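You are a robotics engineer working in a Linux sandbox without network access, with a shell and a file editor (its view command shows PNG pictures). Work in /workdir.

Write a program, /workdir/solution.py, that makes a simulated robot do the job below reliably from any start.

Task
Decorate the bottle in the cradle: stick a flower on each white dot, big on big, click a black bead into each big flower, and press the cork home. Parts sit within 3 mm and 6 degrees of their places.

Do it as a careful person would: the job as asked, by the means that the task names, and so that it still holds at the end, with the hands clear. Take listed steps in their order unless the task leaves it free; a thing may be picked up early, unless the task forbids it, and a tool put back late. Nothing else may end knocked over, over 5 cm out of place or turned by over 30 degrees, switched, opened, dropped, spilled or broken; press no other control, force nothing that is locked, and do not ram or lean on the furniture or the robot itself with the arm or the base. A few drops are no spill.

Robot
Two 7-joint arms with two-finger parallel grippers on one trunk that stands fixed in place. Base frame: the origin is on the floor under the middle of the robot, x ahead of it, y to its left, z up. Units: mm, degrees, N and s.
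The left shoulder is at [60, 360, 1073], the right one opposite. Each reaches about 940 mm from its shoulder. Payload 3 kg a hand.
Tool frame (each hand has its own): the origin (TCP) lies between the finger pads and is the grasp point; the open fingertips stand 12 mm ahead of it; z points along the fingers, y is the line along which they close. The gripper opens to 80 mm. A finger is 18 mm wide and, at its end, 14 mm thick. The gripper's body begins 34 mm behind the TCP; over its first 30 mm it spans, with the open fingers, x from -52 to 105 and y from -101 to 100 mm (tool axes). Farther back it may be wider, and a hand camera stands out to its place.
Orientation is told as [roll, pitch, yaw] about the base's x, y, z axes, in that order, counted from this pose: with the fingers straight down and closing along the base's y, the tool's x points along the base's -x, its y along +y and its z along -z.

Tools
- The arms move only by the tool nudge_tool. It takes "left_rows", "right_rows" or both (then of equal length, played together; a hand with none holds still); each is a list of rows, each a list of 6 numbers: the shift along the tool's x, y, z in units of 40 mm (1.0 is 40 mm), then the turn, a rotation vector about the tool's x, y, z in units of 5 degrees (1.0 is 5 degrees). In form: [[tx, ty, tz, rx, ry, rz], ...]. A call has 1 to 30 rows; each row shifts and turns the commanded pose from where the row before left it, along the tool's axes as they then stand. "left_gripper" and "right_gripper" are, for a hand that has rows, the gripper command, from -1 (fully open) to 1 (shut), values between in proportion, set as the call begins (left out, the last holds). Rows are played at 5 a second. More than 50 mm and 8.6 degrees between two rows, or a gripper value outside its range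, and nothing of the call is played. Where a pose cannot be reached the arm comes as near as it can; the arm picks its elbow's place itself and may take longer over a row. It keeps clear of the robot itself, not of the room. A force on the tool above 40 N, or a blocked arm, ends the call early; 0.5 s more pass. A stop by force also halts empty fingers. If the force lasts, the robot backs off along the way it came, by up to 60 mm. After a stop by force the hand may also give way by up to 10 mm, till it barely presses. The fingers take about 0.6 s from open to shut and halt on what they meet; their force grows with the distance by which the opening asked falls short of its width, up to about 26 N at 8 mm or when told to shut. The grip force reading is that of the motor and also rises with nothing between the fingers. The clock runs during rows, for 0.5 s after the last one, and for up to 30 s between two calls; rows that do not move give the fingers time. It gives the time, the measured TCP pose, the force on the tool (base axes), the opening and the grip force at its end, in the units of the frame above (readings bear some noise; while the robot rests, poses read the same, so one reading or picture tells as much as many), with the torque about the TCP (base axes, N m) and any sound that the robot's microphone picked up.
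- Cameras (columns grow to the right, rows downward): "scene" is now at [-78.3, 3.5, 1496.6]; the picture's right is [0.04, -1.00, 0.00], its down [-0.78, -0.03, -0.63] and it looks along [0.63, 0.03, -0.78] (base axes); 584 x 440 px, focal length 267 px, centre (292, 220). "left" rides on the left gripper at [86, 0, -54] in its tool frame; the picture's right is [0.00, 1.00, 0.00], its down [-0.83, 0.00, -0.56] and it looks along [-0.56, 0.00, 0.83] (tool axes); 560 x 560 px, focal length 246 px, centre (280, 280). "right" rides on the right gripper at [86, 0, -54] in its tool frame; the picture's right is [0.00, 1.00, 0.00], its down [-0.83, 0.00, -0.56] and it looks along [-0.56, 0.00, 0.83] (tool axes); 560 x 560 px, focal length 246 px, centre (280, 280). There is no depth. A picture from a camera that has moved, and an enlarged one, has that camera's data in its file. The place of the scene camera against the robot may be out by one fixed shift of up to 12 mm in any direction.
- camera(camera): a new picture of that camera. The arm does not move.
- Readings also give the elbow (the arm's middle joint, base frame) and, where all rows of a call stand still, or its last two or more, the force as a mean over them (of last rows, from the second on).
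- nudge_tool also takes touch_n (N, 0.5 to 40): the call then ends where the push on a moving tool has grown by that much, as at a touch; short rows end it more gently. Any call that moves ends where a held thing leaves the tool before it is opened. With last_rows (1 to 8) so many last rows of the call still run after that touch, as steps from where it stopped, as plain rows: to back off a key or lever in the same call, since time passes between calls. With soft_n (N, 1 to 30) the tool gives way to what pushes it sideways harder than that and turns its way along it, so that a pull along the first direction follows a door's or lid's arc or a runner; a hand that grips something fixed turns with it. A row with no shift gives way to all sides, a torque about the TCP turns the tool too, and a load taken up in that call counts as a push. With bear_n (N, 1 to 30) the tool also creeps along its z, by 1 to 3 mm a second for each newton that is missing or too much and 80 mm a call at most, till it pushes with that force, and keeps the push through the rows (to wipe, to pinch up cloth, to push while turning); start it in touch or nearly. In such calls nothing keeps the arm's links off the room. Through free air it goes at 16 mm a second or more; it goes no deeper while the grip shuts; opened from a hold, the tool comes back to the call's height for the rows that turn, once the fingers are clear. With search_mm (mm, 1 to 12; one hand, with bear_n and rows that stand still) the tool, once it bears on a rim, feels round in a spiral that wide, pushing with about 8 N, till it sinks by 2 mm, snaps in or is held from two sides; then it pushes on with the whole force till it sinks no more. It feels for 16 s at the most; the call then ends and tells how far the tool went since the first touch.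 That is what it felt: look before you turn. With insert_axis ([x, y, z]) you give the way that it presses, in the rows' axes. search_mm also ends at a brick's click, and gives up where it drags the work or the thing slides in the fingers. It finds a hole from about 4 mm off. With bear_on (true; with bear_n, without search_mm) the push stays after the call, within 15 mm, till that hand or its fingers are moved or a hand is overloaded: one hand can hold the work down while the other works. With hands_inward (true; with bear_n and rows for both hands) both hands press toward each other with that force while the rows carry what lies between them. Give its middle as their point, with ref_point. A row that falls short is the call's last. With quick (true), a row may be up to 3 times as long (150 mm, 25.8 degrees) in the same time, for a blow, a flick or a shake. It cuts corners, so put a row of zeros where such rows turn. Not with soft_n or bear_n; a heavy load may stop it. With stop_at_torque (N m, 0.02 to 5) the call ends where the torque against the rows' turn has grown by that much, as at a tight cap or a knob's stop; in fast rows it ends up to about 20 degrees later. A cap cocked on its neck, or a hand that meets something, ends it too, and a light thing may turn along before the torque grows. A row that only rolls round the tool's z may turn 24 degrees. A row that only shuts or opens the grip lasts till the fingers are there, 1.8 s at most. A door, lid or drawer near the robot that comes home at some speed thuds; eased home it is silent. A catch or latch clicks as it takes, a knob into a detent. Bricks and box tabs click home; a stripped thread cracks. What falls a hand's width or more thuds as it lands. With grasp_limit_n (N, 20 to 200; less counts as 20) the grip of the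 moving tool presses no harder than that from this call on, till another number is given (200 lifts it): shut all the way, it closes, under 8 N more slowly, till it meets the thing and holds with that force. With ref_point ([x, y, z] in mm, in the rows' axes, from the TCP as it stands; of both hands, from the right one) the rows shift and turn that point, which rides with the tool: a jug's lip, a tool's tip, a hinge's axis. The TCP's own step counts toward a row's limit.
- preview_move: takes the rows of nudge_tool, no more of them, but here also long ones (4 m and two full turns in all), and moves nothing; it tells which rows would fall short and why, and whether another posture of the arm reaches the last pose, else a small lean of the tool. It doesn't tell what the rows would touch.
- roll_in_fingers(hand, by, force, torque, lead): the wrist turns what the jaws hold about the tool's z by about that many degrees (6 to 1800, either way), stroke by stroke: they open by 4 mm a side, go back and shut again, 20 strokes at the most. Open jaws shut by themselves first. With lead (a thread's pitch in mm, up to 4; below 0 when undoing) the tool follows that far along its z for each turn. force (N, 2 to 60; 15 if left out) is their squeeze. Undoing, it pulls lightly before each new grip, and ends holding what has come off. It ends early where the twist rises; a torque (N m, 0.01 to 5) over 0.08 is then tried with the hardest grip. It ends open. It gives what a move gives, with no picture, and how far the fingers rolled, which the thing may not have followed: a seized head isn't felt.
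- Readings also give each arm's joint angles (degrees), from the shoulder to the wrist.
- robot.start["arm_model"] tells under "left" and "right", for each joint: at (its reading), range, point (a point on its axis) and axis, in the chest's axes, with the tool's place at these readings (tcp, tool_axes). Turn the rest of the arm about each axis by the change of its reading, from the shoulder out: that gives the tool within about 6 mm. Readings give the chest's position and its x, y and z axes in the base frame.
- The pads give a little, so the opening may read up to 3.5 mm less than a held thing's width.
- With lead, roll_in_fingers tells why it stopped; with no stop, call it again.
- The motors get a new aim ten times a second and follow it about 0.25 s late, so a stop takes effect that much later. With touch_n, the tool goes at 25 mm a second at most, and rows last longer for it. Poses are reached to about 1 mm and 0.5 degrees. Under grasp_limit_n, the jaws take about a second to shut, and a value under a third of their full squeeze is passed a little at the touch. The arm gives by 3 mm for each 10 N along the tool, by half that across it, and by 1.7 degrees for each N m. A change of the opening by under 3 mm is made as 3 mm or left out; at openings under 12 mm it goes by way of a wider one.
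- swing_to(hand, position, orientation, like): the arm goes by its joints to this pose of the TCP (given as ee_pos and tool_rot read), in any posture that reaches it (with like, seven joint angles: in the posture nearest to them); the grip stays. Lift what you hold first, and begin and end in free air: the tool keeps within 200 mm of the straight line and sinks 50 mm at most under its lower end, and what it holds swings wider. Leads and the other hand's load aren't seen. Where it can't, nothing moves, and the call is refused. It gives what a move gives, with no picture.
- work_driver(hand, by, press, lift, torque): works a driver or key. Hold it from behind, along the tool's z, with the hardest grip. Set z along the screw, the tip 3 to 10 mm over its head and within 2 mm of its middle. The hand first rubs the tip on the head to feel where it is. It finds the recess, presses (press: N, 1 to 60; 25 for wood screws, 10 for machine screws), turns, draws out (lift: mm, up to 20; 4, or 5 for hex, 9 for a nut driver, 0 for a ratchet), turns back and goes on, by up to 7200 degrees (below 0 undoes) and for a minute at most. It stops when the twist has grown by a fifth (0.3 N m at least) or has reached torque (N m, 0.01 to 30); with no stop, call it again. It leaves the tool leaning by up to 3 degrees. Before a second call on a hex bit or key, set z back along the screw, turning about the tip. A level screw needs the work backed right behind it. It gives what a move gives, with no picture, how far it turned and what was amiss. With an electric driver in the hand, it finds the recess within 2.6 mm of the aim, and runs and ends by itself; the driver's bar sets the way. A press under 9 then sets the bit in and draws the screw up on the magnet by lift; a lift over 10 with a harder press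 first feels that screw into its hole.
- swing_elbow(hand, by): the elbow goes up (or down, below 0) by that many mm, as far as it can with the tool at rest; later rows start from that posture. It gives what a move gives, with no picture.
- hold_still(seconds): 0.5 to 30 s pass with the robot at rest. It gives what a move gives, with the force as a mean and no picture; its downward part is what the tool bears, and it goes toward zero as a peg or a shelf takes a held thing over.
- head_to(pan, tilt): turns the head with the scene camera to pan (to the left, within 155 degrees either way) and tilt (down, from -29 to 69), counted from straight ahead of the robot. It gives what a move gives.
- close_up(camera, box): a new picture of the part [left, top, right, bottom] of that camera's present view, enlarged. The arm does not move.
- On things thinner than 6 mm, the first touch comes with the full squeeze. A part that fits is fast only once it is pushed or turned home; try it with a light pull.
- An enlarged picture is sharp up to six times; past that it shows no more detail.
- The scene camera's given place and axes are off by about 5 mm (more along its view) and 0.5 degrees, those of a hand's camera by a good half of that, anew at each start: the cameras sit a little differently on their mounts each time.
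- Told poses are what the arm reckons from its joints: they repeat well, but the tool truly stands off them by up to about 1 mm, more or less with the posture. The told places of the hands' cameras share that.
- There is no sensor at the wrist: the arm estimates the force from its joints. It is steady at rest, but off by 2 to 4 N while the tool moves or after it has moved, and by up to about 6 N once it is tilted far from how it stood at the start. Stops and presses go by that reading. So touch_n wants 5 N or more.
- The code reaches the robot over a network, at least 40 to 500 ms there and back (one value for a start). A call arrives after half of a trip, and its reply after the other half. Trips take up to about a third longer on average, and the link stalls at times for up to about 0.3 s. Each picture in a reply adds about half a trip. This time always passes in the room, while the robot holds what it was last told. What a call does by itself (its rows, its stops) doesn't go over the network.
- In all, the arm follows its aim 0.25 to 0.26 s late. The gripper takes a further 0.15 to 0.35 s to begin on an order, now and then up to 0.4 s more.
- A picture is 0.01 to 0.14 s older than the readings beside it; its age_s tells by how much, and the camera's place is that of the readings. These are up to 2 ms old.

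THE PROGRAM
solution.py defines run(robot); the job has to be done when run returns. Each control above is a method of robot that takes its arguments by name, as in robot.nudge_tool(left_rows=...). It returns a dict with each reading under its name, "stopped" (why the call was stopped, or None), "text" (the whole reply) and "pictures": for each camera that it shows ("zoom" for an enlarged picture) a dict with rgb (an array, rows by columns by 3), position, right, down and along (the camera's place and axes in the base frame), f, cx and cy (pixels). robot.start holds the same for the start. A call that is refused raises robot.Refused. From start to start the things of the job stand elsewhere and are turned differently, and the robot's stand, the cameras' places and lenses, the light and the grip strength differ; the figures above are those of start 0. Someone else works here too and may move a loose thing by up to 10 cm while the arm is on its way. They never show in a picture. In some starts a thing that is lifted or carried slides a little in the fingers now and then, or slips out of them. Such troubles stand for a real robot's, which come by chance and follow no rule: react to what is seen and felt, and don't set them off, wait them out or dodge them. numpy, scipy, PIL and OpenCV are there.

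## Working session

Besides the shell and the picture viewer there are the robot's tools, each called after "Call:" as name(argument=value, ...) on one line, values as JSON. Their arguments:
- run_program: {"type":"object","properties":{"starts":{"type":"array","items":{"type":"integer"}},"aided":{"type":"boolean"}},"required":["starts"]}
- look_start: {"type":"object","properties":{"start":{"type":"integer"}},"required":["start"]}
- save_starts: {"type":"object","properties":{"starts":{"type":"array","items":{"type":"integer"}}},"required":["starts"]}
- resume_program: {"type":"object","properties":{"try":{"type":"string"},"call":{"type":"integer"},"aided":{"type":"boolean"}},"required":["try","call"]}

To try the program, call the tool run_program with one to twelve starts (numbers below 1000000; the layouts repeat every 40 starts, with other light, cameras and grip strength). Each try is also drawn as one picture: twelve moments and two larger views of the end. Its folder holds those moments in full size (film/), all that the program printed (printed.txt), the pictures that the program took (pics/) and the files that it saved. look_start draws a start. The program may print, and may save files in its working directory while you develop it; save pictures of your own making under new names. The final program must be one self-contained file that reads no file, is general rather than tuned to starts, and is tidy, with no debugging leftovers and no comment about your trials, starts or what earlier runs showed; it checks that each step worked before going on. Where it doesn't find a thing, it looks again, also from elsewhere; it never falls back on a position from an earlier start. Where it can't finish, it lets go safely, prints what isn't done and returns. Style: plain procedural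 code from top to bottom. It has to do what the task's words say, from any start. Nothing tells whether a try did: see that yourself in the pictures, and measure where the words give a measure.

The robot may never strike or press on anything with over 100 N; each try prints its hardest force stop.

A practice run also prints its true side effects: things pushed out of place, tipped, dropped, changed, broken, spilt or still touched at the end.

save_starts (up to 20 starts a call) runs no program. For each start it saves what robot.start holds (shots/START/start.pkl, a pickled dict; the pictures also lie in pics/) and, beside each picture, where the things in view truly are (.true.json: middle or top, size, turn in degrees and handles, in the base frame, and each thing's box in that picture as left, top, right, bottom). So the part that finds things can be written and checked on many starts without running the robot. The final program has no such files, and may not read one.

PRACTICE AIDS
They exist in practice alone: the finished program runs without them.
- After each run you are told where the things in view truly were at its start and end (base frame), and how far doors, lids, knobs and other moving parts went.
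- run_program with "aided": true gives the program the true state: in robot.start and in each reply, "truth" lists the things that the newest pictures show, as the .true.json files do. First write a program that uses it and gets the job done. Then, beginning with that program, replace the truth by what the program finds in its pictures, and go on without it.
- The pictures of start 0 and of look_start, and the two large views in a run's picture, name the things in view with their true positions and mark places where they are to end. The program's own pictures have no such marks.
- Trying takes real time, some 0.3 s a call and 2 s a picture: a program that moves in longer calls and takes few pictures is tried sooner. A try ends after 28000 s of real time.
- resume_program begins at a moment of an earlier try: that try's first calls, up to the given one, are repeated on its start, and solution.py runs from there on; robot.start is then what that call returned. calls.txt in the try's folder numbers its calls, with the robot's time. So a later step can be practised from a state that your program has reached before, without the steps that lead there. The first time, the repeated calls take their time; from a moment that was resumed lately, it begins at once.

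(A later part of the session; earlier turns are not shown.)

```bash
cd /workdir; ls; cat src/i_act.py; cat src/h_plan.py
```

```text
__pycache__
callof.py
dev
final_v1.py
fitend.py
last.py
lib.py
lint.py
mk.sh
mkfinal.sh
mont.py
pics
pk.py
runs
shots
solution.py
src
src_v1
src_v2
src_v3
src_v4
src_v5
src_v6
src_v7
src_v8
start0
sub.py
sv.py
t1.py
t10.py
t11.py
t12.py
t13.py
t14.py
t15.py
t16.py
t17.py
t18.py
t19.py
t2.py
t20.py
t21.py
t22.py
t23.py
t24.py
t25.py
t26.py
t27.py
t28.py
t29.py
t3.py
t30.py
t4.py
t5.py
t6.py
t7.py
t8.py
t9.py
tab.py
# ---------------------------------------------------------------- handling

def creep(hand, pose, touch):
    """Move slowly to a pose. Tells whether something was touched on the way."""
    stopped = go(hand, [pose], step=1.5, touch_n=touch)
    if stopped and "as much as was asked" not in stopped:
        raise Trouble(f"the {hand} arm was stopped: {stopped}")
    return bool(stopped)


def rise(hand, height=25):
    """Lift the hand straight up."""
    move(hand, [shifted(state[hand]["pose"], UP * height)], step=12)


def let_go(hand, wider=7):
    """Open the fingers a little, leave the part where it is, and lift the hand off it."""
    arm = state[hand]
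    arm["held"] = None
    set_opening(hand, arm["opening"] + wider)
    rise(hand)


def check_grip(hand):
    held = state[hand]["held"]
    if state[hand]["opening"] < 0.6 * thickness_of(held) + 2:
        state[hand]["held"] = None
        raise Trouble(f"the {NAMES[held['kind']]} is not between the fingers")


def pick(part, plan):
    """Take a part as planned. Tells whether the hand could get there."""
    hand, pose = plan["hand"], plan["pose"]
    make_room_for(hand)
    if not travel(hand, shifted(pose, UP * 30), plan["opening"] + 8, [pose]):
        return False
    seen = fit_part(part, [close_up(hand, part["centre"], 32)], (3, 3, 0.5, 1, 1, 3))
    log('hover', seen)  # DEV
    forget(part)
    state["tried"].append((hand, pose))
    state["last seen"] = part["centre"]
    if not seen["shown"]:
        seen = part
    elif seen["match"] < 0.4 * part["match"]:
        raise Trouble(f"the {NAMES[part['kind']]} is no longer where it was")
    pose = shifted(pose, seen["centre"] - part["centre"])
    move(hand, [shifted(pose, UP * 14)], opening=plan["opening"])
    move(hand, [shifted(pose, UP * 6)], step=4)
    if creep(hand, pose, 7) and state[hand]["pose"][2] > pose[2] + 2:
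        raise Trouble(f"the fingers did not get round the {NAMES[part['kind']]}")
    held = in_hand(seen, state[hand]["pose"])
    print('   at grip', (state[hand]["pose"] - pose).round(1))  # DEV
    play(hand, [STILL] * 6, opening=0)
    state[hand]["held"] = dict(held, centre=held["centre"] * [1, 0, 1])
    check_grip(hand)
    rise(hand)
    check_grip(hand)
    return True


def lay_down(hand):
    """Lay the held part on a free spot of the board."""
    make_room_for(hand)
    held = state[hand]["held"]
    poses, costs = layings(hand, held)
    for k in cheapest(costs, 12):
        if travel(hand, shifted(poses[k], UP * 20), then=[poses[k]]):
            check_grip(hand)
            move(hand, [shifted(poses[k], UP * 6)], step=5)
            creep(hand, poses[k], 6)
            laid = in_room(held, state[hand]["pose"])
            state["last seen"] = laid["centre"]
            let_go(hand)
            state["loose"].append({"kind": held["kind"], "centre": laid["centre"],
                                   "axes": laid["axes"], "sure": 2})
            return state["loose"][-1]
    raise Trouble(f"there is no way to lay the {NAMES[held['kind']]} down")


def lay_anew(part):
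    """Pick a part up anyhow and lay it on a free spot. Gives it there, or None."""
    for plan in plans(part, None)[:8]:
        log('stage', part, plan)  # DEV
        if pick(part, plan):
            return lay_down(plan["hand"])
    return None


def fetch(seat, stands=()):
    """Get a part into a grip from which it fits a seat, or else a stand. Gives hand and place.

    A part that sits badly in the seat is taken up again. Where there is no such grip, the part
    is laid down anew, or else what lies in the way.
    """
    kind, near, stray = seat["kind"], seat["centre"], seat["part"]
    seat["part"] = None
    state["loose"] += [stray] if stray else []
    for _ in range(6):
        part, stray = stray or find(kind, near), None
        neighbours = neighbours_of(part)
        for place in [seat, *stands]:
            for plan in plans(part, place)[:6]:
                log('plan' if place is seat else 'via', part, plan)  # DEV
                if pick(part, plan):
                    return plan["hand"], place
        laid = lay_anew(part)
        if not laid and not any(lay_anew(other) for other in neighbours):
            state["passed over"].append(part)
            raise Trouble(f"the {NAMES[kind]} cannot be gripped where it lies")
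        near = (laid or part)["centre"]
    raise Trouble(f"the {NAMES[kind]} would not lie well for a grip")


def held_as_seen(held, view):
    """How a view shows the held part to sit between the pads, which keep it square to them."""
    tool, closing = axes_of(view["pose"]), np.array([0, 1, 0])
    pointing = unit(held["axes"][:, 2] * [1, 0, 1])
    square = Rotation.align_vectors([pointing], [held["axes"][:, 2]])[0].as_matrix() @ held["axes"]
    sight = unit(held["centre"] * [1, 0, 1] - CAMERA_PLACE)
    axes = block_diag(*[tool @ np.c_[np.cross(closing, line), closing, line]
                        for line in (sight, pointing)])
    spins = [0] if held["kind"] in HEADS else [0, -20, 20]
    fits = []
    for slide, tip, spin, _ in block([0, -2.5, 2.5], [0, -15, 15], spins, 0):
        guess = dict(held, centre=held["centre"] + slide * np.cross(closing, sight), gripped=True,
                     axes=turn(closing * tip) @ turn(pointing * spin) @ square)
        fits.append(fit_part(in_room(guess, view["pose"]), [view], (2, 0.3, 0.08, 0.3, 3, 10), axes,
                             (2, 1.6, 1.2, 0.8, 0.6)))
    scores = [fit["match"] - 0.004 * angle_between(fit["axes"][:, 2], tool @ pointing) for fit in fits]
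    return dict(fits[np.argmax(scores)], gripped=False)


def look_at_held(hand):
    """Measure again how the held part sits between the pads."""
    arm = state[hand]
    check_grip(hand)
    held = arm["held"]
    size = np.ptp(points_of(held), axis=0).max()
    view = close_up(hand, in_room(held, arm["pose"])["centre"], 4 + 0.8 * size)
    dump('held', view, held=held)  # DEV
    seen = held_as_seen(held, view)
    log('held', seen, was=held, now=in_hand(seen, arm["pose"]))  # DEV
    if seen["match"] < 0.3:
        raise Trouble(f"the {NAMES[held['kind']]} does not sit well in the fingers")
    arm["held"] = in_hand(seen, arm["pose"])


def seated(hand, seat, like):
    """The pose, nearest in its angles to a given one, that has the held part in its seat."""
    held, outward = state[hand]["held"], seat["axes"][:, 2]
    pointing = unit(held["axes"][:, 2] * [1, 0, 1])
    tool = axes_of(like)
    tool = Rotation.align_vectors([outward], [tool @ pointing])[0].as_matrix() @ tool
    angles = angles_of(tool)
    angles[2] += 360 * round((like[5] - angles[2]) / 360)
    height = SHOULDER[held["kind"]] + shortfall(held["kind"], held["centre"], pointing)
    return pose_with(seat["centre"] + outward * height, held["centre"], *angles)


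def bring(hand, seat):
    """Carry the held part to where the camera sees it and its seat. Gives the seated pose."""
    poses, costs = seatings(hand, state[hand]["held"], seat, slack=2)
    outward = seat["axes"][:, 2]
    for k in cheapest(costs, 15):
        way_in = [shifted(poses[k], outward * 22), poses[k]]
        if travel(hand, lookouts(poses[[k]], outward)[0], then=way_in):
            look_at_held(hand)
            return poses[k]
    raise Trouble(f"the {hand} hand cannot bring the {NAMES[seat['kind']]} to its place")


def lead_for(hand, direction):
    """The way to send the hand so that its arm, giving as it does, pushes in a direction."""
    inward = unit((SHOULDERS[hand] - state[hand]["pose"][:3]) * [1, 1, 0])
    return direction - SAG * direction[2] * inward


def bear(hand, direction, force, travel_limit):
    """Move along a line, step by step, till the hand pushes with a force or something snaps.

    The hand gives way to side forces. Tells by how much the arm then falls short of its aim.
    """
    arm = state[hand]
    axes, start, snapped = axes_of(arm["pose"]), arm["pose"][:3], state["snapped"]
    aim = start
    for _ in range(25):
        felt = arm["force"] - arm["idle force"]
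        missing = force + felt @ direction
        print('     push %.1f' % ((arm["pose"][:3] - start) @ direction), arm["pose"][:3].round(1), felt.round(1), state['snapped'])  # DEV
        if abs(missing) < 2 or abs((arm["pose"][:3] - start) @ direction) > travel_limit:
            break
        aside = np.clip((felt - direction * (felt @ direction)) / 12, -0.6, 0.6)
        step = lead_for(hand, direction) * np.clip(missing / 2.8, -4, 3) + aside
        aim = aim + step
        if play(hand, [[*(step @ axes / 80), 0, 0, 0]] * 2 + [STILL] * 2):
            return np.zeros(3)
        if state["snapped"] != snapped:
            break
    return aim - arm["pose"][:3]


def press(hand, point, direction, force, seconds, but, slope=0):
    """Press on a point with the shut fingertips, which dip toward the side of the slope.

    Gives how far past the point they came, or None if the hand cannot get there.
    """
    arm = state[hand]
    for pose, tip in touchings(hand, point, unit(direction - slope), obstacles(but)):
        if travel(hand, shifted(pose, -14 * direction), 0, [pose]):
            push = unit(direction + slope / 2)
            lead = lead_for(hand, push)
            move(hand, [shifted(pose, -9 * lead), shifted(pose, -4 * lead)], step=3)
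            arm["idle force"] = arm["force"]
            print('   press pose', pose.round(1))  # DEV
            give = bear(hand, push, force, 22)
            note(state["robot"].hold_still(seconds=seconds))
            reached = arm["pose"][:3]
            print('   give', give.round(1), 'reached', reached.round(1), (arm["force"] - arm["idle force"]).round(1))  # DEV
            # Easing off just as the arm has given keeps the fingertips from dragging the part.
            eased = shifted(arm["pose"], -give)
            move(hand, [eased, shifted(eased, -9 * lead)], step=3)
            move(hand, [shifted(pose, -14 * direction)], step=8)
            return (reached + axes_of(pose) @ tip - point) @ direction
    return None


def brace(hand):
    """Stand the shut fingers just behind the end stop of the cradle, so the board cannot slide."""
    along = state["bench"]["axes"][:, 0]
    for pose, _ in touchings(hand, from_bench([END_STOP[1] + 2, 0, -8]), -along, obstacles()):
        behind = shifted(pose, 8 * along)
        if travel(hand, shifted(behind, 15 * UP), 0, [behind, pose]):
            print('   brace', pose.round())  # DEV
            move(hand, [behind], step=4)
            creep(hand, pose, 6)
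            return
    raise Trouble(f"the {hand} hand cannot reach the end stop of the cradle")


# ---------------------------------------------------------------- planning

def in_hand(part, pose):
    """A part of the room in the frame of the tool."""
    axes = axes_of(pose)
    return dict(part, centre=(part["centre"] - pose[:3]) @ axes, axes=axes.T @ part["axes"])


def in_room(held, pose):
    axes = axes_of(pose)
    return dict(held, centre=pose[:3] + axes @ held["centre"], axes=axes @ held["axes"])


def width_of(held):
    return np.ptp(points_of(held)[:, 1])


def shortfall(kind, centres, axes):
    """How far short of its seat a held part must stay to keep the fingertips off the work."""
    corners = block([-PAD_HALF_WIDTH, PAD_HALF_WIDTH], [0], [FINGERTIP, -6], 0)[:, :3]
    ahead = (centres * axes).sum(-1) - (axes @ corners.T).min(-1)
    return np.maximum(0, ahead - SHOULDER[kind] + 0.7)


def wound(poses):
    """The poses at each winding of the wrist, and for each the row that it came from."""
    poses = np.c_[poses[:, :5], (poses[:, 5] + 180) % 360 - 180]
    every = np.vstack([poses + [0, 0, 0, 0, 0, turns * 360] for turns in (0, -1, 1)])
    keep = np.abs(every[:, 5]) < 275
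    return every[keep], np.tile(np.arange(len(poses)), 3)[keep]


def pose_costs(hand, poses, openings, columns):
    """What speaks against each pose: nearness of obstacles, strain, and the way there."""
    costs = np.full(len(poses), np.inf)
    for opening in np.unique(openings):
        rows = np.flatnonzero(np.broadcast_to(openings, len(poses)) == opening)
        rows = rows[clearance(poses[rows], opening, columns) > 0.2]
        if len(rows):
            gaps = clearance(shifted(poses[rows], 4 * UP), opening, columns)
            costs[rows] = 3 * np.exp(-gaps / 2)
    free = np.isfinite(costs)
    if free.any():
        costs[free] += strain(hand, poses[free]) + effort(hand, poses[free]) / 4
    return costs


def grips(hand, part, to_fit):
    """Poses in which the fingers would hold the part, with an opening and a cost for each.

    A grip `to_fit` has to be square to the part and to leave its lower end free.
    """
    kind, axis = part["kind"], part["axes"][:, 2]
    across = part["axes"][:, 0] if abs(axis[2]) > 0.98 else np.cross(UP, axis)
    first = np.degrees(np.arctan2(across[1], across[0])) - 90
    rolls = (0, -10, 10, -20, 20, -30, 30) if kind == "cork" else (0,)
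    angles = np.array([[0, 0, 0, roll, pitch, first + yaw] for roll in rolls
                       for pitch in range(-35, 51, 5) for yaw in range(0, 360, 9)])
    skew = np.degrees(np.arcsin(np.abs(axes_of(angles)[:, :, 1] @ axis).clip(0, 1)))
    keep = skew < (10 if to_fit else 91 if kind == "bead" else 35)
    angles, skew = angles[keep], skew[keep]
    axes = axes_of(angles)
    spans = np.einsum("pi,ni->np", points_of(part) - part["centre"], axes[:, :, 1])
    widths = np.ptp(spans, axis=1)
    openings = np.ceil(widths / 2) * 2 + 5
    middles = part["centre"] + axes[:, :, 1] * (spans.max(1) + spans.min(1))[:, None] / 2
    forward = unit(np.cross(axes[:, :, 1], UP))
    columns = [column for column in obstacles(part)
               if gap_beside(to_bench(part["centre"]), column) < 60]
    tips = np.array([np.vstack([fingertips(opening), fingertips(width - 1)])[:, :3]
                     for opening, width in zip(openings, widths)]) @ axes.transpose(0, 2, 1)
    lying = np.einsum("nij,i->nj", axes, axis)
    patch = block(*[size * np.array([-1, 0, 1]) for size in CONTACT[kind]], [0], 0)[:, :2]
    patch = (patch[:, :1] * lying[:, None, ::2]
             + patch[:, 1:] * unit(lying[:, None, 2::-2] * [1, -1] + 1e-9))
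    best, poses = np.full(len(angles), np.inf), angles.copy()
    for offset in np.arange(-7.5, 8, 1.5):
        places = middles - axes[:, :, 2] * (2 if kind == "cork" else 5) + forward * offset
        points = to_bench(places[:, None] + tips)
        least = (ground_under(points, columns, 1.2) + 0.7 - points[..., 2]).max(1).clip(0)
        for lift in (0, 0.7, 1.5, 2.5):
            lifted = places + np.outer(least + lift, UP)
            centres = np.einsum("nij,ni->nj", axes, part["centre"] - lifted)
            touches = centres[:, None, ::2] + patch
            margins = np.minimum(PAD_HALF_WIDTH - np.abs(touches[..., 0]), FINGERTIP - touches[..., 1])
            hold = np.clip(margins / 3 + 0.5, 0, 1).mean(1)
            short = shortfall(kind, centres, lying) * to_fit
            costs = 6 * (1 - hold) + 0.02 * np.abs(centres[:, 0]) + 0.6 * short + 0.05 * lift
            costs[(hold < 0.4) | (short > MAY_STOP_SHORT[kind] - 0.05)] = np.inf
            poses[costs < best, :3] = lifted[costs < best]
            best = np.minimum(best, costs)
    best += np.minimum(skew, 25) / 6 + np.abs(angles[:, 3]) / 15 + np.abs(angles[:, 4]) / 60
    if FAMILY[kind] == "flower":
        best += 1.5 * (widths - widths.min()) / (0.045 * widths.min())
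    poses, rows = wound(poses[np.isfinite(best)])
    best, openings = best[np.isfinite(best)][rows], openings[np.isfinite(best)][rows]
    for side, pose in state["tried"]:
        apart = np.abs(poses - pose)
        best += (side == hand) * (0.7 + 1.5 * (apart[:, 4] < 8) + 1.5 * (apart.max(1) < 25))
    return poses, openings, best + pose_costs(hand, poses, openings, obstacles(part))


def poses_about(centre, axis, point, pointing):
    """Poses, all round an axis of the room, that lay a point and a line of the tool on it."""
    first = Rotation.align_vectors([axis], [pointing])[0].as_matrix()
    axes = turn(np.outer(np.arange(0, 360, 6), axis)) @ first
    poses = np.c_[centre - axes @ point, angles_of(axes)]
    return wound(poses[(np.abs(poses[:, 3]) < 45) & (np.abs(poses[:, 4]) < 83)])[0]


def lookouts(poses, outward):
    """For each seated pose, one close by from which the camera sees the held part and its seat."""
    aside = np.cross(axes_of(poses)[:, :, 1], UP) * (22 + 0.4 * (poses[:, 4:5] - 30).clip(0))
    shifts = 22 * outward + (aside if outward[2] > 0.5 else 10 * outward + 6 * UP)
    return np.c_[poses[:, :3] + shifts, poses[:, 3:]]


def seatings(hand, held, seat, but=None, slack=0.8):
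    """Poses in which the held part would sit in its seat, with a cost for each."""
    kind, pointing = held["kind"], unit(held["axes"][:, 2] * [1, 0, 1])
    short = shortfall(kind, held["centre"], pointing)
    outward = seat["axes"][:, 2]
    place = seat["centre"] + outward * (SHOULDER[kind] + short)
    poses = poses_about(place, outward, held["centre"], pointing)
    costs = pose_costs(hand, shifted(poses, slack * outward), width_of(held) + 4, obstacles(but))
    free = np.isfinite(costs)
    if free.any():
        costs[free] += strain(hand, lookouts(poses[free], outward))
    return poses, costs + np.abs(poses[:, 3]) / 15


def free_spot(hand, but):
    """A spot on the board with room for a part and for the hand that is to take it up again."""
    columns = [column for column in obstacles(but) if column not in (TABLE, BOARD, SHEET)]
    spots = block(np.arange(-180, 281, 20), np.arange(-100, 41, 20), [BOARD_TOP], 0)[:, :3]
    spots[:, 2] = ground_under(spots, GROUND)
    room = np.min([gap_beside(spots, column) for column in columns], 0)
    room = np.minimum(room, 25 + np.abs(gap_beside(spots, SHEET)))
    spots = from_bench(spots)
    x, y, _ = (spots - SHOULDERS[hand]).T
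    regrips = np.c_[spots + 13 * UP, 0 * x, 0 * x - 10, np.degrees(np.arctan2(y, x))]
    cramped = clearance(regrips, 17, columns) < 5
    used = sum(np.linalg.norm(spots - pose[:3], axis=1) < 40 for _, pose in state["tried"])
    reaches = {side: np.linalg.norm(spots - SHOULDERS[side], axis=1) for side in HANDS}
    unhandy = np.abs(reaches[hand] - 680) / 2 + (np.maximum(*reaches.values()) - 780).clip(0)
    return spots[np.argmax(6 * room.clip(max=50) - unhandy - 150 * cramped - 40 * used)]


def layings(hand, held, but=None):
    """Poses that would lay the held part on a free spot of the board, ready for a better grip."""
    spot = free_spot(hand, but)
    poses = np.array([pose_with(spot, held["centre"], 0, pitch, yaw)
                      for pitch in range(-35, 51, 5) for yaw in range(-260, 261, 20)])
    bottoms = carried(poses, points_of(held))[..., 2].min(1)
    lowest = np.minimum(bottoms, carried(poses, fingertips(30)[:, :3])[..., 2].min(1))
    poses[:, 2] += spot[2] + 0.8 - lowest
    axes = axes_of(poses) @ held["axes"][:, 2]
    tilts = angle_between(axes, UP)
    if FAMILY[held["kind"]] == "flower":
        costs = np.where(tilts < 35, tilts / 15, 6 + np.abs(tilts - 88) / 8)
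    else:
        way = -state["bench"]["axes"][:, 0] if held["kind"] == "cork" else SHOULDERS[hand] - spot
        costs = np.abs(tilts - 90) / 10 + angle_between(axes * [1, 1, 0] + 1e-9, way * [1, 1, 0]) / 40
    costs += (bottoms - lowest) / 3
    rows = cheapest(costs, 150)
    return poses[rows], costs[rows] + pose_costs(hand, poses[rows], width_of(held) + 8, obstacles(but))


def touchings(hand, point, direction, columns):
    """Poses in which the shut fingertips would bear on a point, best first, each with its tip."""
    found = []
    for lean in (0, -15, 15, -30, 30, 45, 60, 75, -60, -75):
        pointing = turn([0, lean, 0]) @ UP
        tip = np.array([PAD_HALF_WIDTH * np.sign(lean), 0, FINGERTIP])
        poses = poses_about(point - direction, direction, tip, pointing)
        if len(poses):
            costs = pose_costs(hand, poses, 0, columns) + abs(lean) / 30 + np.abs(poses[:, 3]) / 15
            found += [(cost, pose, tip) for cost, pose in zip(costs, poses)]
    return [found[k][1:] for k in cheapest([way[0] for way in found], 15)]


def plans(part, seat):
    """Ways to pick a part up, best first: to fit it in a seat or, with none, to lay it down anew."""
    found = []
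    for hand in seat["hands"] if seat else state["hands"]:
        poses, openings, costs = grips(hand, part, seat is not None)
        onward = {}
        for k in cheapest(costs, 300):
            if len(found) > 5 and costs[k] > sorted(plan["cost"] for plan in found)[5]:
                break
            held = in_hand(part, poses[k])
            lean = round(np.degrees(np.arctan2(*held["axes"][::2, 2])) / 5)
            if lean not in onward:
                ends = seatings(hand, held, seat, part) if seat else layings(hand, held, part)
                onward[lean] = ends[1].min(initial=np.inf)
            if np.isfinite(onward[lean]):
                found.append({"hand": hand, "pose": poses[k], "opening": openings[k],
                              "cost": costs[k] + onward[lean]})
    return sorted(found, key=lambda plan: plan["cost"])
```

```bash
cd /workdir; cat src/j_job.py
```

```text
# ---------------------------------------------------------------- the steps of the job

def inward_of(seat):
    """The level way from a seat to the bottle's middle line; nothing for a seat near that line."""
    across = state["bottle"]["axes"][:, 1]
    aside = (seat["centre"] - state["bottle"]["centre"]) @ across
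    return -across * np.sign(aside) * (abs(aside) > 15)


def dot_in(view, seat):
    """The middle of a seat's dot as a view shows it."""
    red = smooth_colours(view)[0]
    dot, radius, seen = find_circle(view, red, seat["centre"], seat["radius"], 4, on_paint)
    print('   dot', (dot - seat["centre"]).round(1), round(radius, 1), round(seen, 2))  # DEV
    if seen < 0.75 or abs(radius - seat["radius"]) > 1:
        raise Trouble("the dot is not where it was")
    return np.r_[dot[:2], seat["centre"][2]]


def astray(seat):
    """Whether a flower lies so far off its dot that it has to be taken up again."""
    return FAMILY[seat["kind"]] == "flower" and gap_between(seat["part"], seat) > 2.2


def set_flower(seat):
    """Lay a flower on its dot, a hair toward the flat of the bottle."""
    hand, _ = fetch(seat)
    arm = state[hand]
    pose = bring(hand, seat)
    dot = dot_in(close_up(hand, seat["centre"], 20), seat)
    place = dot + 0.7 * inward_of(seat)
    pose = seated(hand, dict(seat, centre=place), pose)
    aim = place + UP * SHOULDER[seat["kind"]]
    for lift in (8, 8, 0):
        move(hand, [shifted(pose, UP * 20), shifted(pose, UP * 9)], step=8)
        move(hand, [shifted(pose, UP * 4)], step=3)
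        creep(hand, shifted(pose, -4 * UP), 6)
        check_grip(hand)
        if arm["pose"][2] > pose[2] + 3:
            raise Trouble("the flower did not get down to its dot")
        flower = in_room(arm["held"], arm["pose"])
        flower["centre"][2] = aim[2]
        view = close_up(hand, aim, 20)
        dump('contact', view, part=flower, aim=aim)  # DEV
        flower = fit_part(flower, [view], (2, 2, 0.1, 1, 1, 5))
        miss = (flower["centre"] - aim) * [1, 1, 0]
        log('contact', flower, off=(arm["pose"] - pose).round(1), miss=miss.round(1))  # DEV
        if flower["match"] < 0.35:
            raise Trouble("the flower does not lie flat on its dot")
        if np.linalg.norm(miss) < 1 or not lift:
            break
        pose = shifted(pose, (arm["pose"][:3] - pose[:3]) * [1, 1, 0] - miss)
        rise(hand, lift)
    let_go(hand)
    state["last seen"] = aim
    flower = fit_part(flower, [close_up(hand, aim, 22)], (3, 3, 0.1, 1, 1, 10))
    log('released', flower, miss=(flower["centre"] - aim).round(1))  # DEV
    if flower["match"] > 0.45:
        seat.update(part=dict(flower, centre=flower["centre"] + seat["centre"] - dot), lie=None)
        if bead_in(seat):
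            bead_in(seat)["centre"][:2] = seat["part"]["centre"][:2]
    if not seat["part"] or astray(seat):
        raise Trouble("the flower did not stay on the middle of its dot")


def settle(seat, home):
    """Note whether a part is home. The snap of a bead may loosen its flower, which is pressed again."""
    seat["home"] = home
    if home and "under" in seat:
        seat["under"].update(home=False, tries=0)


def stand_bead(hand, seat):
    """Stand the held bead in the hole of a big flower."""
    arm = state[hand]
    for _ in range(3):
        pose = bring(hand, seat)
        view = close_up(hand, seat["centre"], 20)
        flower = fit_part(seat["under"]["part"], [view], (3, 3, 0.1, 0.5, 0.5, 5))
        top = flower["centre"] + UP * SHOULDER["big"]
        hole, radius, seen = find_circle(view, -smooth_colours(view)[1], top, 2.8, 1.2)
        log('hole', flower, off=(hole - top).round(2), r=round(radius, 2), seen=seen)  # DEV
        if seen < 0.6 or abs(radius - 2.8) > 0.7:
            raise Trouble("the hole of the flower is not where it was")
        pose = seated(hand, dict(seat, centre=hole), pose)
        move(hand, [shifted(pose, UP * 22), shifted(pose, UP * 13)], step=8)
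        move(hand, [shifted(pose, UP * 7)], step=3)
        creep(hand, pose, 6)
        check_grip(hand)
        bead = in_room(arm["held"], arm["pose"])
        height = bead["centre"][2] - SHOULDER["bead"] - hole[2]
        print('   in', (arm["pose"] - pose).round(1), pose.round(), 'height %.1f' % height)  # DEV
        dump('beadin', close_up(hand, hole, 20), held=arm["held"], hole=hole); truth('bead', hole)  # DEV
        if height < 4.7 or state["snapped"]:
            let_go(hand)
            middle = seat["under"]["part"]["centre"] + UP * (SHOULDER["big"] + SHOULDER["bead"] + 1)
            seat["part"] = dict(bead, centre=middle, axes=np.eye(3), sunk=True)
            settle(seat, state["snapped"])
            return
        rise(hand, 15)
    raise Trouble("the stem of the bead did not find the hole")


def set_bead(seat):
    """Get a bead into the hole of a big flower.

    Where no grip on a lying bead gets there, the bead is first stood in another flower and then
    taken from above.
    """
    free = [other for other in state["seats"]
            if "under" in other and other["under"]["home"] and not other["part"]]
    for other in free:
        other["centre"] = top_of(other["under"]["part"])
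    hand, place = fetch(seat, [other for other in free if other is not seat])
    stand_bead(hand, place)
    if place is not seat and not place["home"]:
        seat["part"], place["part"] = place["part"], None
        stand_bead(*fetch(seat))


def find_neck(hand, pose, outward):
    """Start the held cork in the neck, feeling round the seated pose where it meets the rim."""
    arm = state[hand]
    ways = np.array([[0, 0, 1], [0, 0, -1], [0, 1, 0], [0, -1, 0]]) @ state["bench"]["axes"].T
    move(hand, [shifted(pose, outward * 24)], step=3)
    for aside in [np.zeros(3), *1.5 * ways, *3 * ways]:
        move(hand, [shifted(pose, aside + outward * 19)], step=3)
        arm["idle force"] = arm["force"]
        creep(hand, shifted(pose, aside + outward * 7), 10)
        print('   in', ((arm["pose"] - pose)[:3] @ state["bench"]["axes"]).round(1), arm["force"])  # DEV
        if (arm["pose"] - pose)[:3] @ outward < 11:
            return
        say('rim')  # DEV
    move(hand, [shifted(pose, outward * 24)], step=5)
    raise Trouble("the cork did not find the neck")


def set_cork(seat):
    """Put the cork into the neck and push it in, while the other hand backs the cradle."""
    hand, _ = fetch(seat)
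    arm, outward = state[hand], seat["axes"][:, 2]
    pose = bring(hand, seat)
    brace(other_hand(hand))
    look_at_held(hand)
    find_neck(hand, seated(hand, seat, pose), outward)
    bear(hand, -outward, 30, 30)
    bear(hand, -outward, 11, 15)
    cork = in_room(arm["held"], arm["pose"])
    seat["part"] = dict(cork, centre=seat["centre"] + outward * SHOULDER["cork"], sunk=True)
    let_go(hand, 14)
    seat["home"] = state["snapped"]


def bead_in(seat):
    return next((other["part"] for other in state["seats"] if other.get("under") is seat), None)


def press_flower(hand, seat):
    """Press a flower onto its dot. At the rounded edge of the bottle, press on its inner side."""
    part, inward = bead_in(seat) or seat["part"], inward_of(seat)
    point = top_of(part) + 3.5 * inward * (part is seat["part"])
    depth = press(hand, point, -UP, 20, 3, part, 0.13 * inward)
    if depth is None:
        return False
    print('   pressed %.1f' % depth)  # DEV
    seat["home"] = abs(depth) < 4
    return True


def press_home(hand, seat):
    """Press a bead or the cork till it snaps in, or has shown that it goes no deeper."""
    part, outward = dict(seat["part"], axes=seat["axes"]), seat["axes"][:, 2]
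    if part["kind"] == "cork":
        brace(other_hand(hand))
    seat["presses"] += 1
    force = 30 if seat["presses"] < 2 else 34
    depth = press(hand, top_of(part), -outward, force, 0.5, seat["part"], 0.1 * inward_of(seat))
    if depth is None:
        return False
    print('   pressed %.1f' % depth, state["snapped"])  # DEV
    settle(seat, state["snapped"] or (seat["presses"] > 2 and depth > -1.5))
    return True


def with_either_hand(step, seat):
    """Do a step with the hand that is at work or, where that cannot reach, with the other."""
    for hand in sorted(seat["hands"], key=lambda side: side != state["busy"]):
        make_room_for(hand)
        if step(hand, seat):
            return
    raise Trouble(f"no hand can reach the {NAMES[seat['kind']]} in its place")


# ---------------------------------------------------------------- the job

def look_down():
    """A view of the bottle from above, and the bottle as its outline shows it."""
    hands = sorted(state["hands"], key=lambda side: side != state["busy"])
    for _ in range(2):
        middle = state["bottle"]["centre"]
        if any(face(hand, middle + UP * BOTTLE_TOP, 230) for hand in hands):
            view = close_up(state["busy"], middle, 150)
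            fits = [fit_shape(state["bottle"], [outline_of(view, patch)], (50, 50, 0.01))
                    for patch in blue_patches(view, 3000)[:2]]
            bottle = min(fits, key=lambda fit: fit["misfit"], default=None)
            if bottle and bottle["misfit"] < 2:
                return view, bottle
        park(state["busy"])
        rough = find_bottle()
        follow(dict(rough, centre=np.r_[rough["centre"][:2], middle[2]]))
    raise Trouble("the bottle was lost from sight")


def check_seat(seat, view):
    """See whether a seat's part is still there and as it should be. What has slid is not stuck."""
    hand, doubt = state["busy"], (3, 3, 0.1, 0.5, 0.5, 5)
    part = fit_part(seat["part"], [view], doubt)
    if part["match"] < 0.4 and face(hand, seat["centre"], 165):
        say('closer %s %.2f' % (seat["kind"], part["match"]))  # DEV
        part = fit_part(seat["part"], [close_up(hand, seat["centre"], 30)], doubt)
    seat["part"] = part
    lie = ((part["centre"] - seat["centre"]) @ state["bottle"]["axes"])[:2]
    log(' seat', part, off=lie.round(1))  # DEV
    if part["match"] < 0.3:
        print(f"a {NAMES[seat['kind']]} has left its place")
        say('gone %s %.2f' % (seat["kind"], part["match"]))  # DEV
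        seat.update(part=None, home=False)
        look_over(hand, seat["centre"], 125, 280)
    elif seat["kind"] == "cork":
        seat["home"] &= -lie[0] < SHOULDER["cork"] + 2.2
    elif seat["kind"] != "bead":
        slid = seat["lie"] is not None and np.linalg.norm(lie - seat["lie"]) > 0.7
        if slid or astray(seat): say('%s %s %s by %s home %d after %s' % ('off' if astray(seat) else 'slid', seat["kind"], lie.round(1), seat["lie"] is not None and (lie - seat["lie"]).round(1), seat["home"], 'own' if state["now"] is seat else state["now"]["kind"]))  # DEV
        seat.update(lie=lie, home=seat["home"] and not slid and not astray(seat))


def check_work():
    """Look at the bottle from above: where it lies now, and which parts are in place."""
    view, bottle = look_down()
    follow(bottle)
    follow(by_its_paint(bottle, view))
    bottle = state["bottle"]
    dump('check', view, bottle=bottle, seats=state["seats"])  # DEV
    print('  check p%d' % NP[0], to_bench(bottle["centre"]).round(1), 'yaw %.1f misfit %.2f paint %.2f' % (np.degrees(np.arctan2(*(state["bench"]["axes"].T @ bottle["axes"])[1::-1, 0])), bottle["misfit"], bottle["match"]), state["busy"], state[state["busy"]]["joints"].round().astype(int)); truth('bottle', bottle["centre"])  # DEV
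    turned = angle_between(bottle["axes"][:, 0], state["bench"]["axes"][:, 0]) > 5
    if turned or gap_between(bottle, state["bench"]) > 4:
        shift = (bottle["centre"] - state["bench"]["centre"]) * [1, 1, 0]
        axes = (bottle if turned else state["bench"])["axes"]
        for arm in [state[hand] for hand in state["hands"]]:
            arm["bench"] = dict(bottle, centre=arm["bench"]["centre"] + shift, axes=axes)
        state["bench"] = state[state["busy"]]["bench"]
    for seat in state["seats"]:
        if seat["part"] and seat.get("under", seat)["part"]:
            check_seat(seat, view)


def attempt(step, *things):
    """Do a step. Tells whether it worked out, and prints what went wrong if not."""
    try:
        step(*things)
    except (Trouble, state["robot"].Refused, ValueError, IndexError, cv2.error) as trouble:
        print(trouble)
        say('! %s: %s' % (step.__name__, str(trouble)[:90])); isinstance(trouble, Trouble) or __import__('traceback').print_exc(file=open('out.txt', 'a'))  # DEV
        return False
    return True


def put_aside(hand):
    check_grip(hand)
    rise(hand)
    lay_down(hand)


def free_hand(hand):
    """Lay down what a hand still holds, and lift it off the work."""
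    arm = state[hand]
    if arm["held"]:
        attempt(put_aside, hand)
    if arm["held"]:
        creep(hand, shifted(arm["pose"], -UP * 150), 6)
        state["last seen"] = arm["pose"][:3]
        let_go(hand)
    elif to_bench(arm["pose"][:3])[2] < 60:
        go(hand, [shifted(arm["pose"], UP * 30)], step=10)


def free_hands():
    for hand in sorted(HANDS, key=lambda side: bool(state[side]["held"])):
        attempt(free_hand, hand)


def list_seats():
    """The places that take a part, in the order of the job; the flowers from the neck on."""
    hands = state["hands"]
    dots = max((state[hand]["dots"] for hand in hands), key=len)
    flowers = [{"kind": "big" if dot["radius"] > 8.5 else "small", "radius": dot["radius"],
                "centre": np.r_[dot["centre"][:2], from_bench(UP * BOTTLE_TOP)[2]],
                "axes": np.eye(3), "hands": hands}
               for dot in sorted(dots, key=lambda dot: to_bench(dot["centre"])[0])]
    beads = [{"kind": "bead", "under": seat, "centre": seat["centre"] + UP * 2 * SHOULDER["big"],
              "axes": np.eye(3), "hands": hands} for seat in flowers if seat["kind"] == "big"]
    beads.sort(key=lambda seat: -to_bench(seat["centre"])[1])
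    cork = {"kind": "cork", "hands": [nearest_hand(from_bench([MOUTH - 300, 0, 0]))],
            "centre": from_bench([MOUTH, 0, 0]), "axes": state["bench"]["axes"] @ turn([0, -90, 0])}
    seats = flowers + beads + [cork]
    for seat in seats:
        seat.update(part=None, home=False, lie=None, tries=0, presses=0, tried=[])
    return seats


def prepare():
    """Find the bottle, calibrate the hands' cameras on it, note its paint, look over the bench."""
    for hand in HANDS:
        park(hand)
    state["bench"] = state["bottle"] = find_bottle()
    state["hands"] = [hand for hand in HANDS if calibrate(hand) or calibrate(hand)]
    if not state["hands"]:
        raise Trouble("the bottle could not be measured")
    state["seats"] = list_seats()
    view, bottle = look_down()
    follow(bottle)
    state["paint"] = paint_plan(view, bottle)[0]
    for seat in state["seats"]:
        if FAMILY[seat["kind"]] == "flower":
            seat["centre"] = dot_in(view, seat)
    survey([-40], 150, 330)
    print('loose', [(p['kind'], to_bench(p['centre'])[:2].round().tolist()) for p in state['loose'] if p['sure'] > SURE])  # DEV


def next_seat():
    for seat in state["seats"]:
        if not seat["home"] and seat["tries"] < 12 and seat.get("under", {"home": True})["home"]:
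            return seat
    return None


def fill(seat):
    """The next step for a seat: put a part into it, or press the part that is in it."""
    print('SEAT', seat['kind'], to_bench(seat['centre']).round(), 'try', seat['tries'], 't', round(time.time() - T0))  # DEV
    family = FAMILY[seat["kind"]]
    seat["tries"] += 1
    state["now"] = seat  # DEV
    state.update({"tried": seat["tried"], "snapped": False, "last seen": None})
    if not seat["part"] or astray(seat):
        seat["presses"] = 0
        {"flower": set_flower, "bead": set_bead, "cork": set_cork}[family](seat)
    else:
        with_either_hand(press_flower if family == "flower" else press_home, seat)


def run(robot):
    state.clear()
    state.update({"robot": robot, "loose": [], "passed over": [], "seats": [], "snapped": False})
    for hand in HANDS:
        state[hand] = {"pose": np.zeros(6), "mount": np.zeros(9), "held": None}
    note(robot.start)

    ready = attempt(prepare) or attempt(prepare)
    while ready and (seat := next_seat()):
        worked = attempt(fill, seat)
        free_hands()
        if not worked or shoulder_twist(state["busy"]) > 100:
            attempt(park, state["busy"])
        attempt(check_work)
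        if not worked and state["last seen"] is not None:
            attempt(look_over, nearest_hand(state["last seen"]), state["last seen"], 125, 280)
    for hand in HANDS:
        attempt(park, hand)

    undone = [NAMES[seat["kind"]] for seat in state["seats"] if not seat["home"]]
    if not ready:
        print("Not done: nothing was put on the bottle.")
    elif undone:
        print("Not done: " + ", ".join(undone) + ".")
    else:
        print("Done: every part is in its place.")
```

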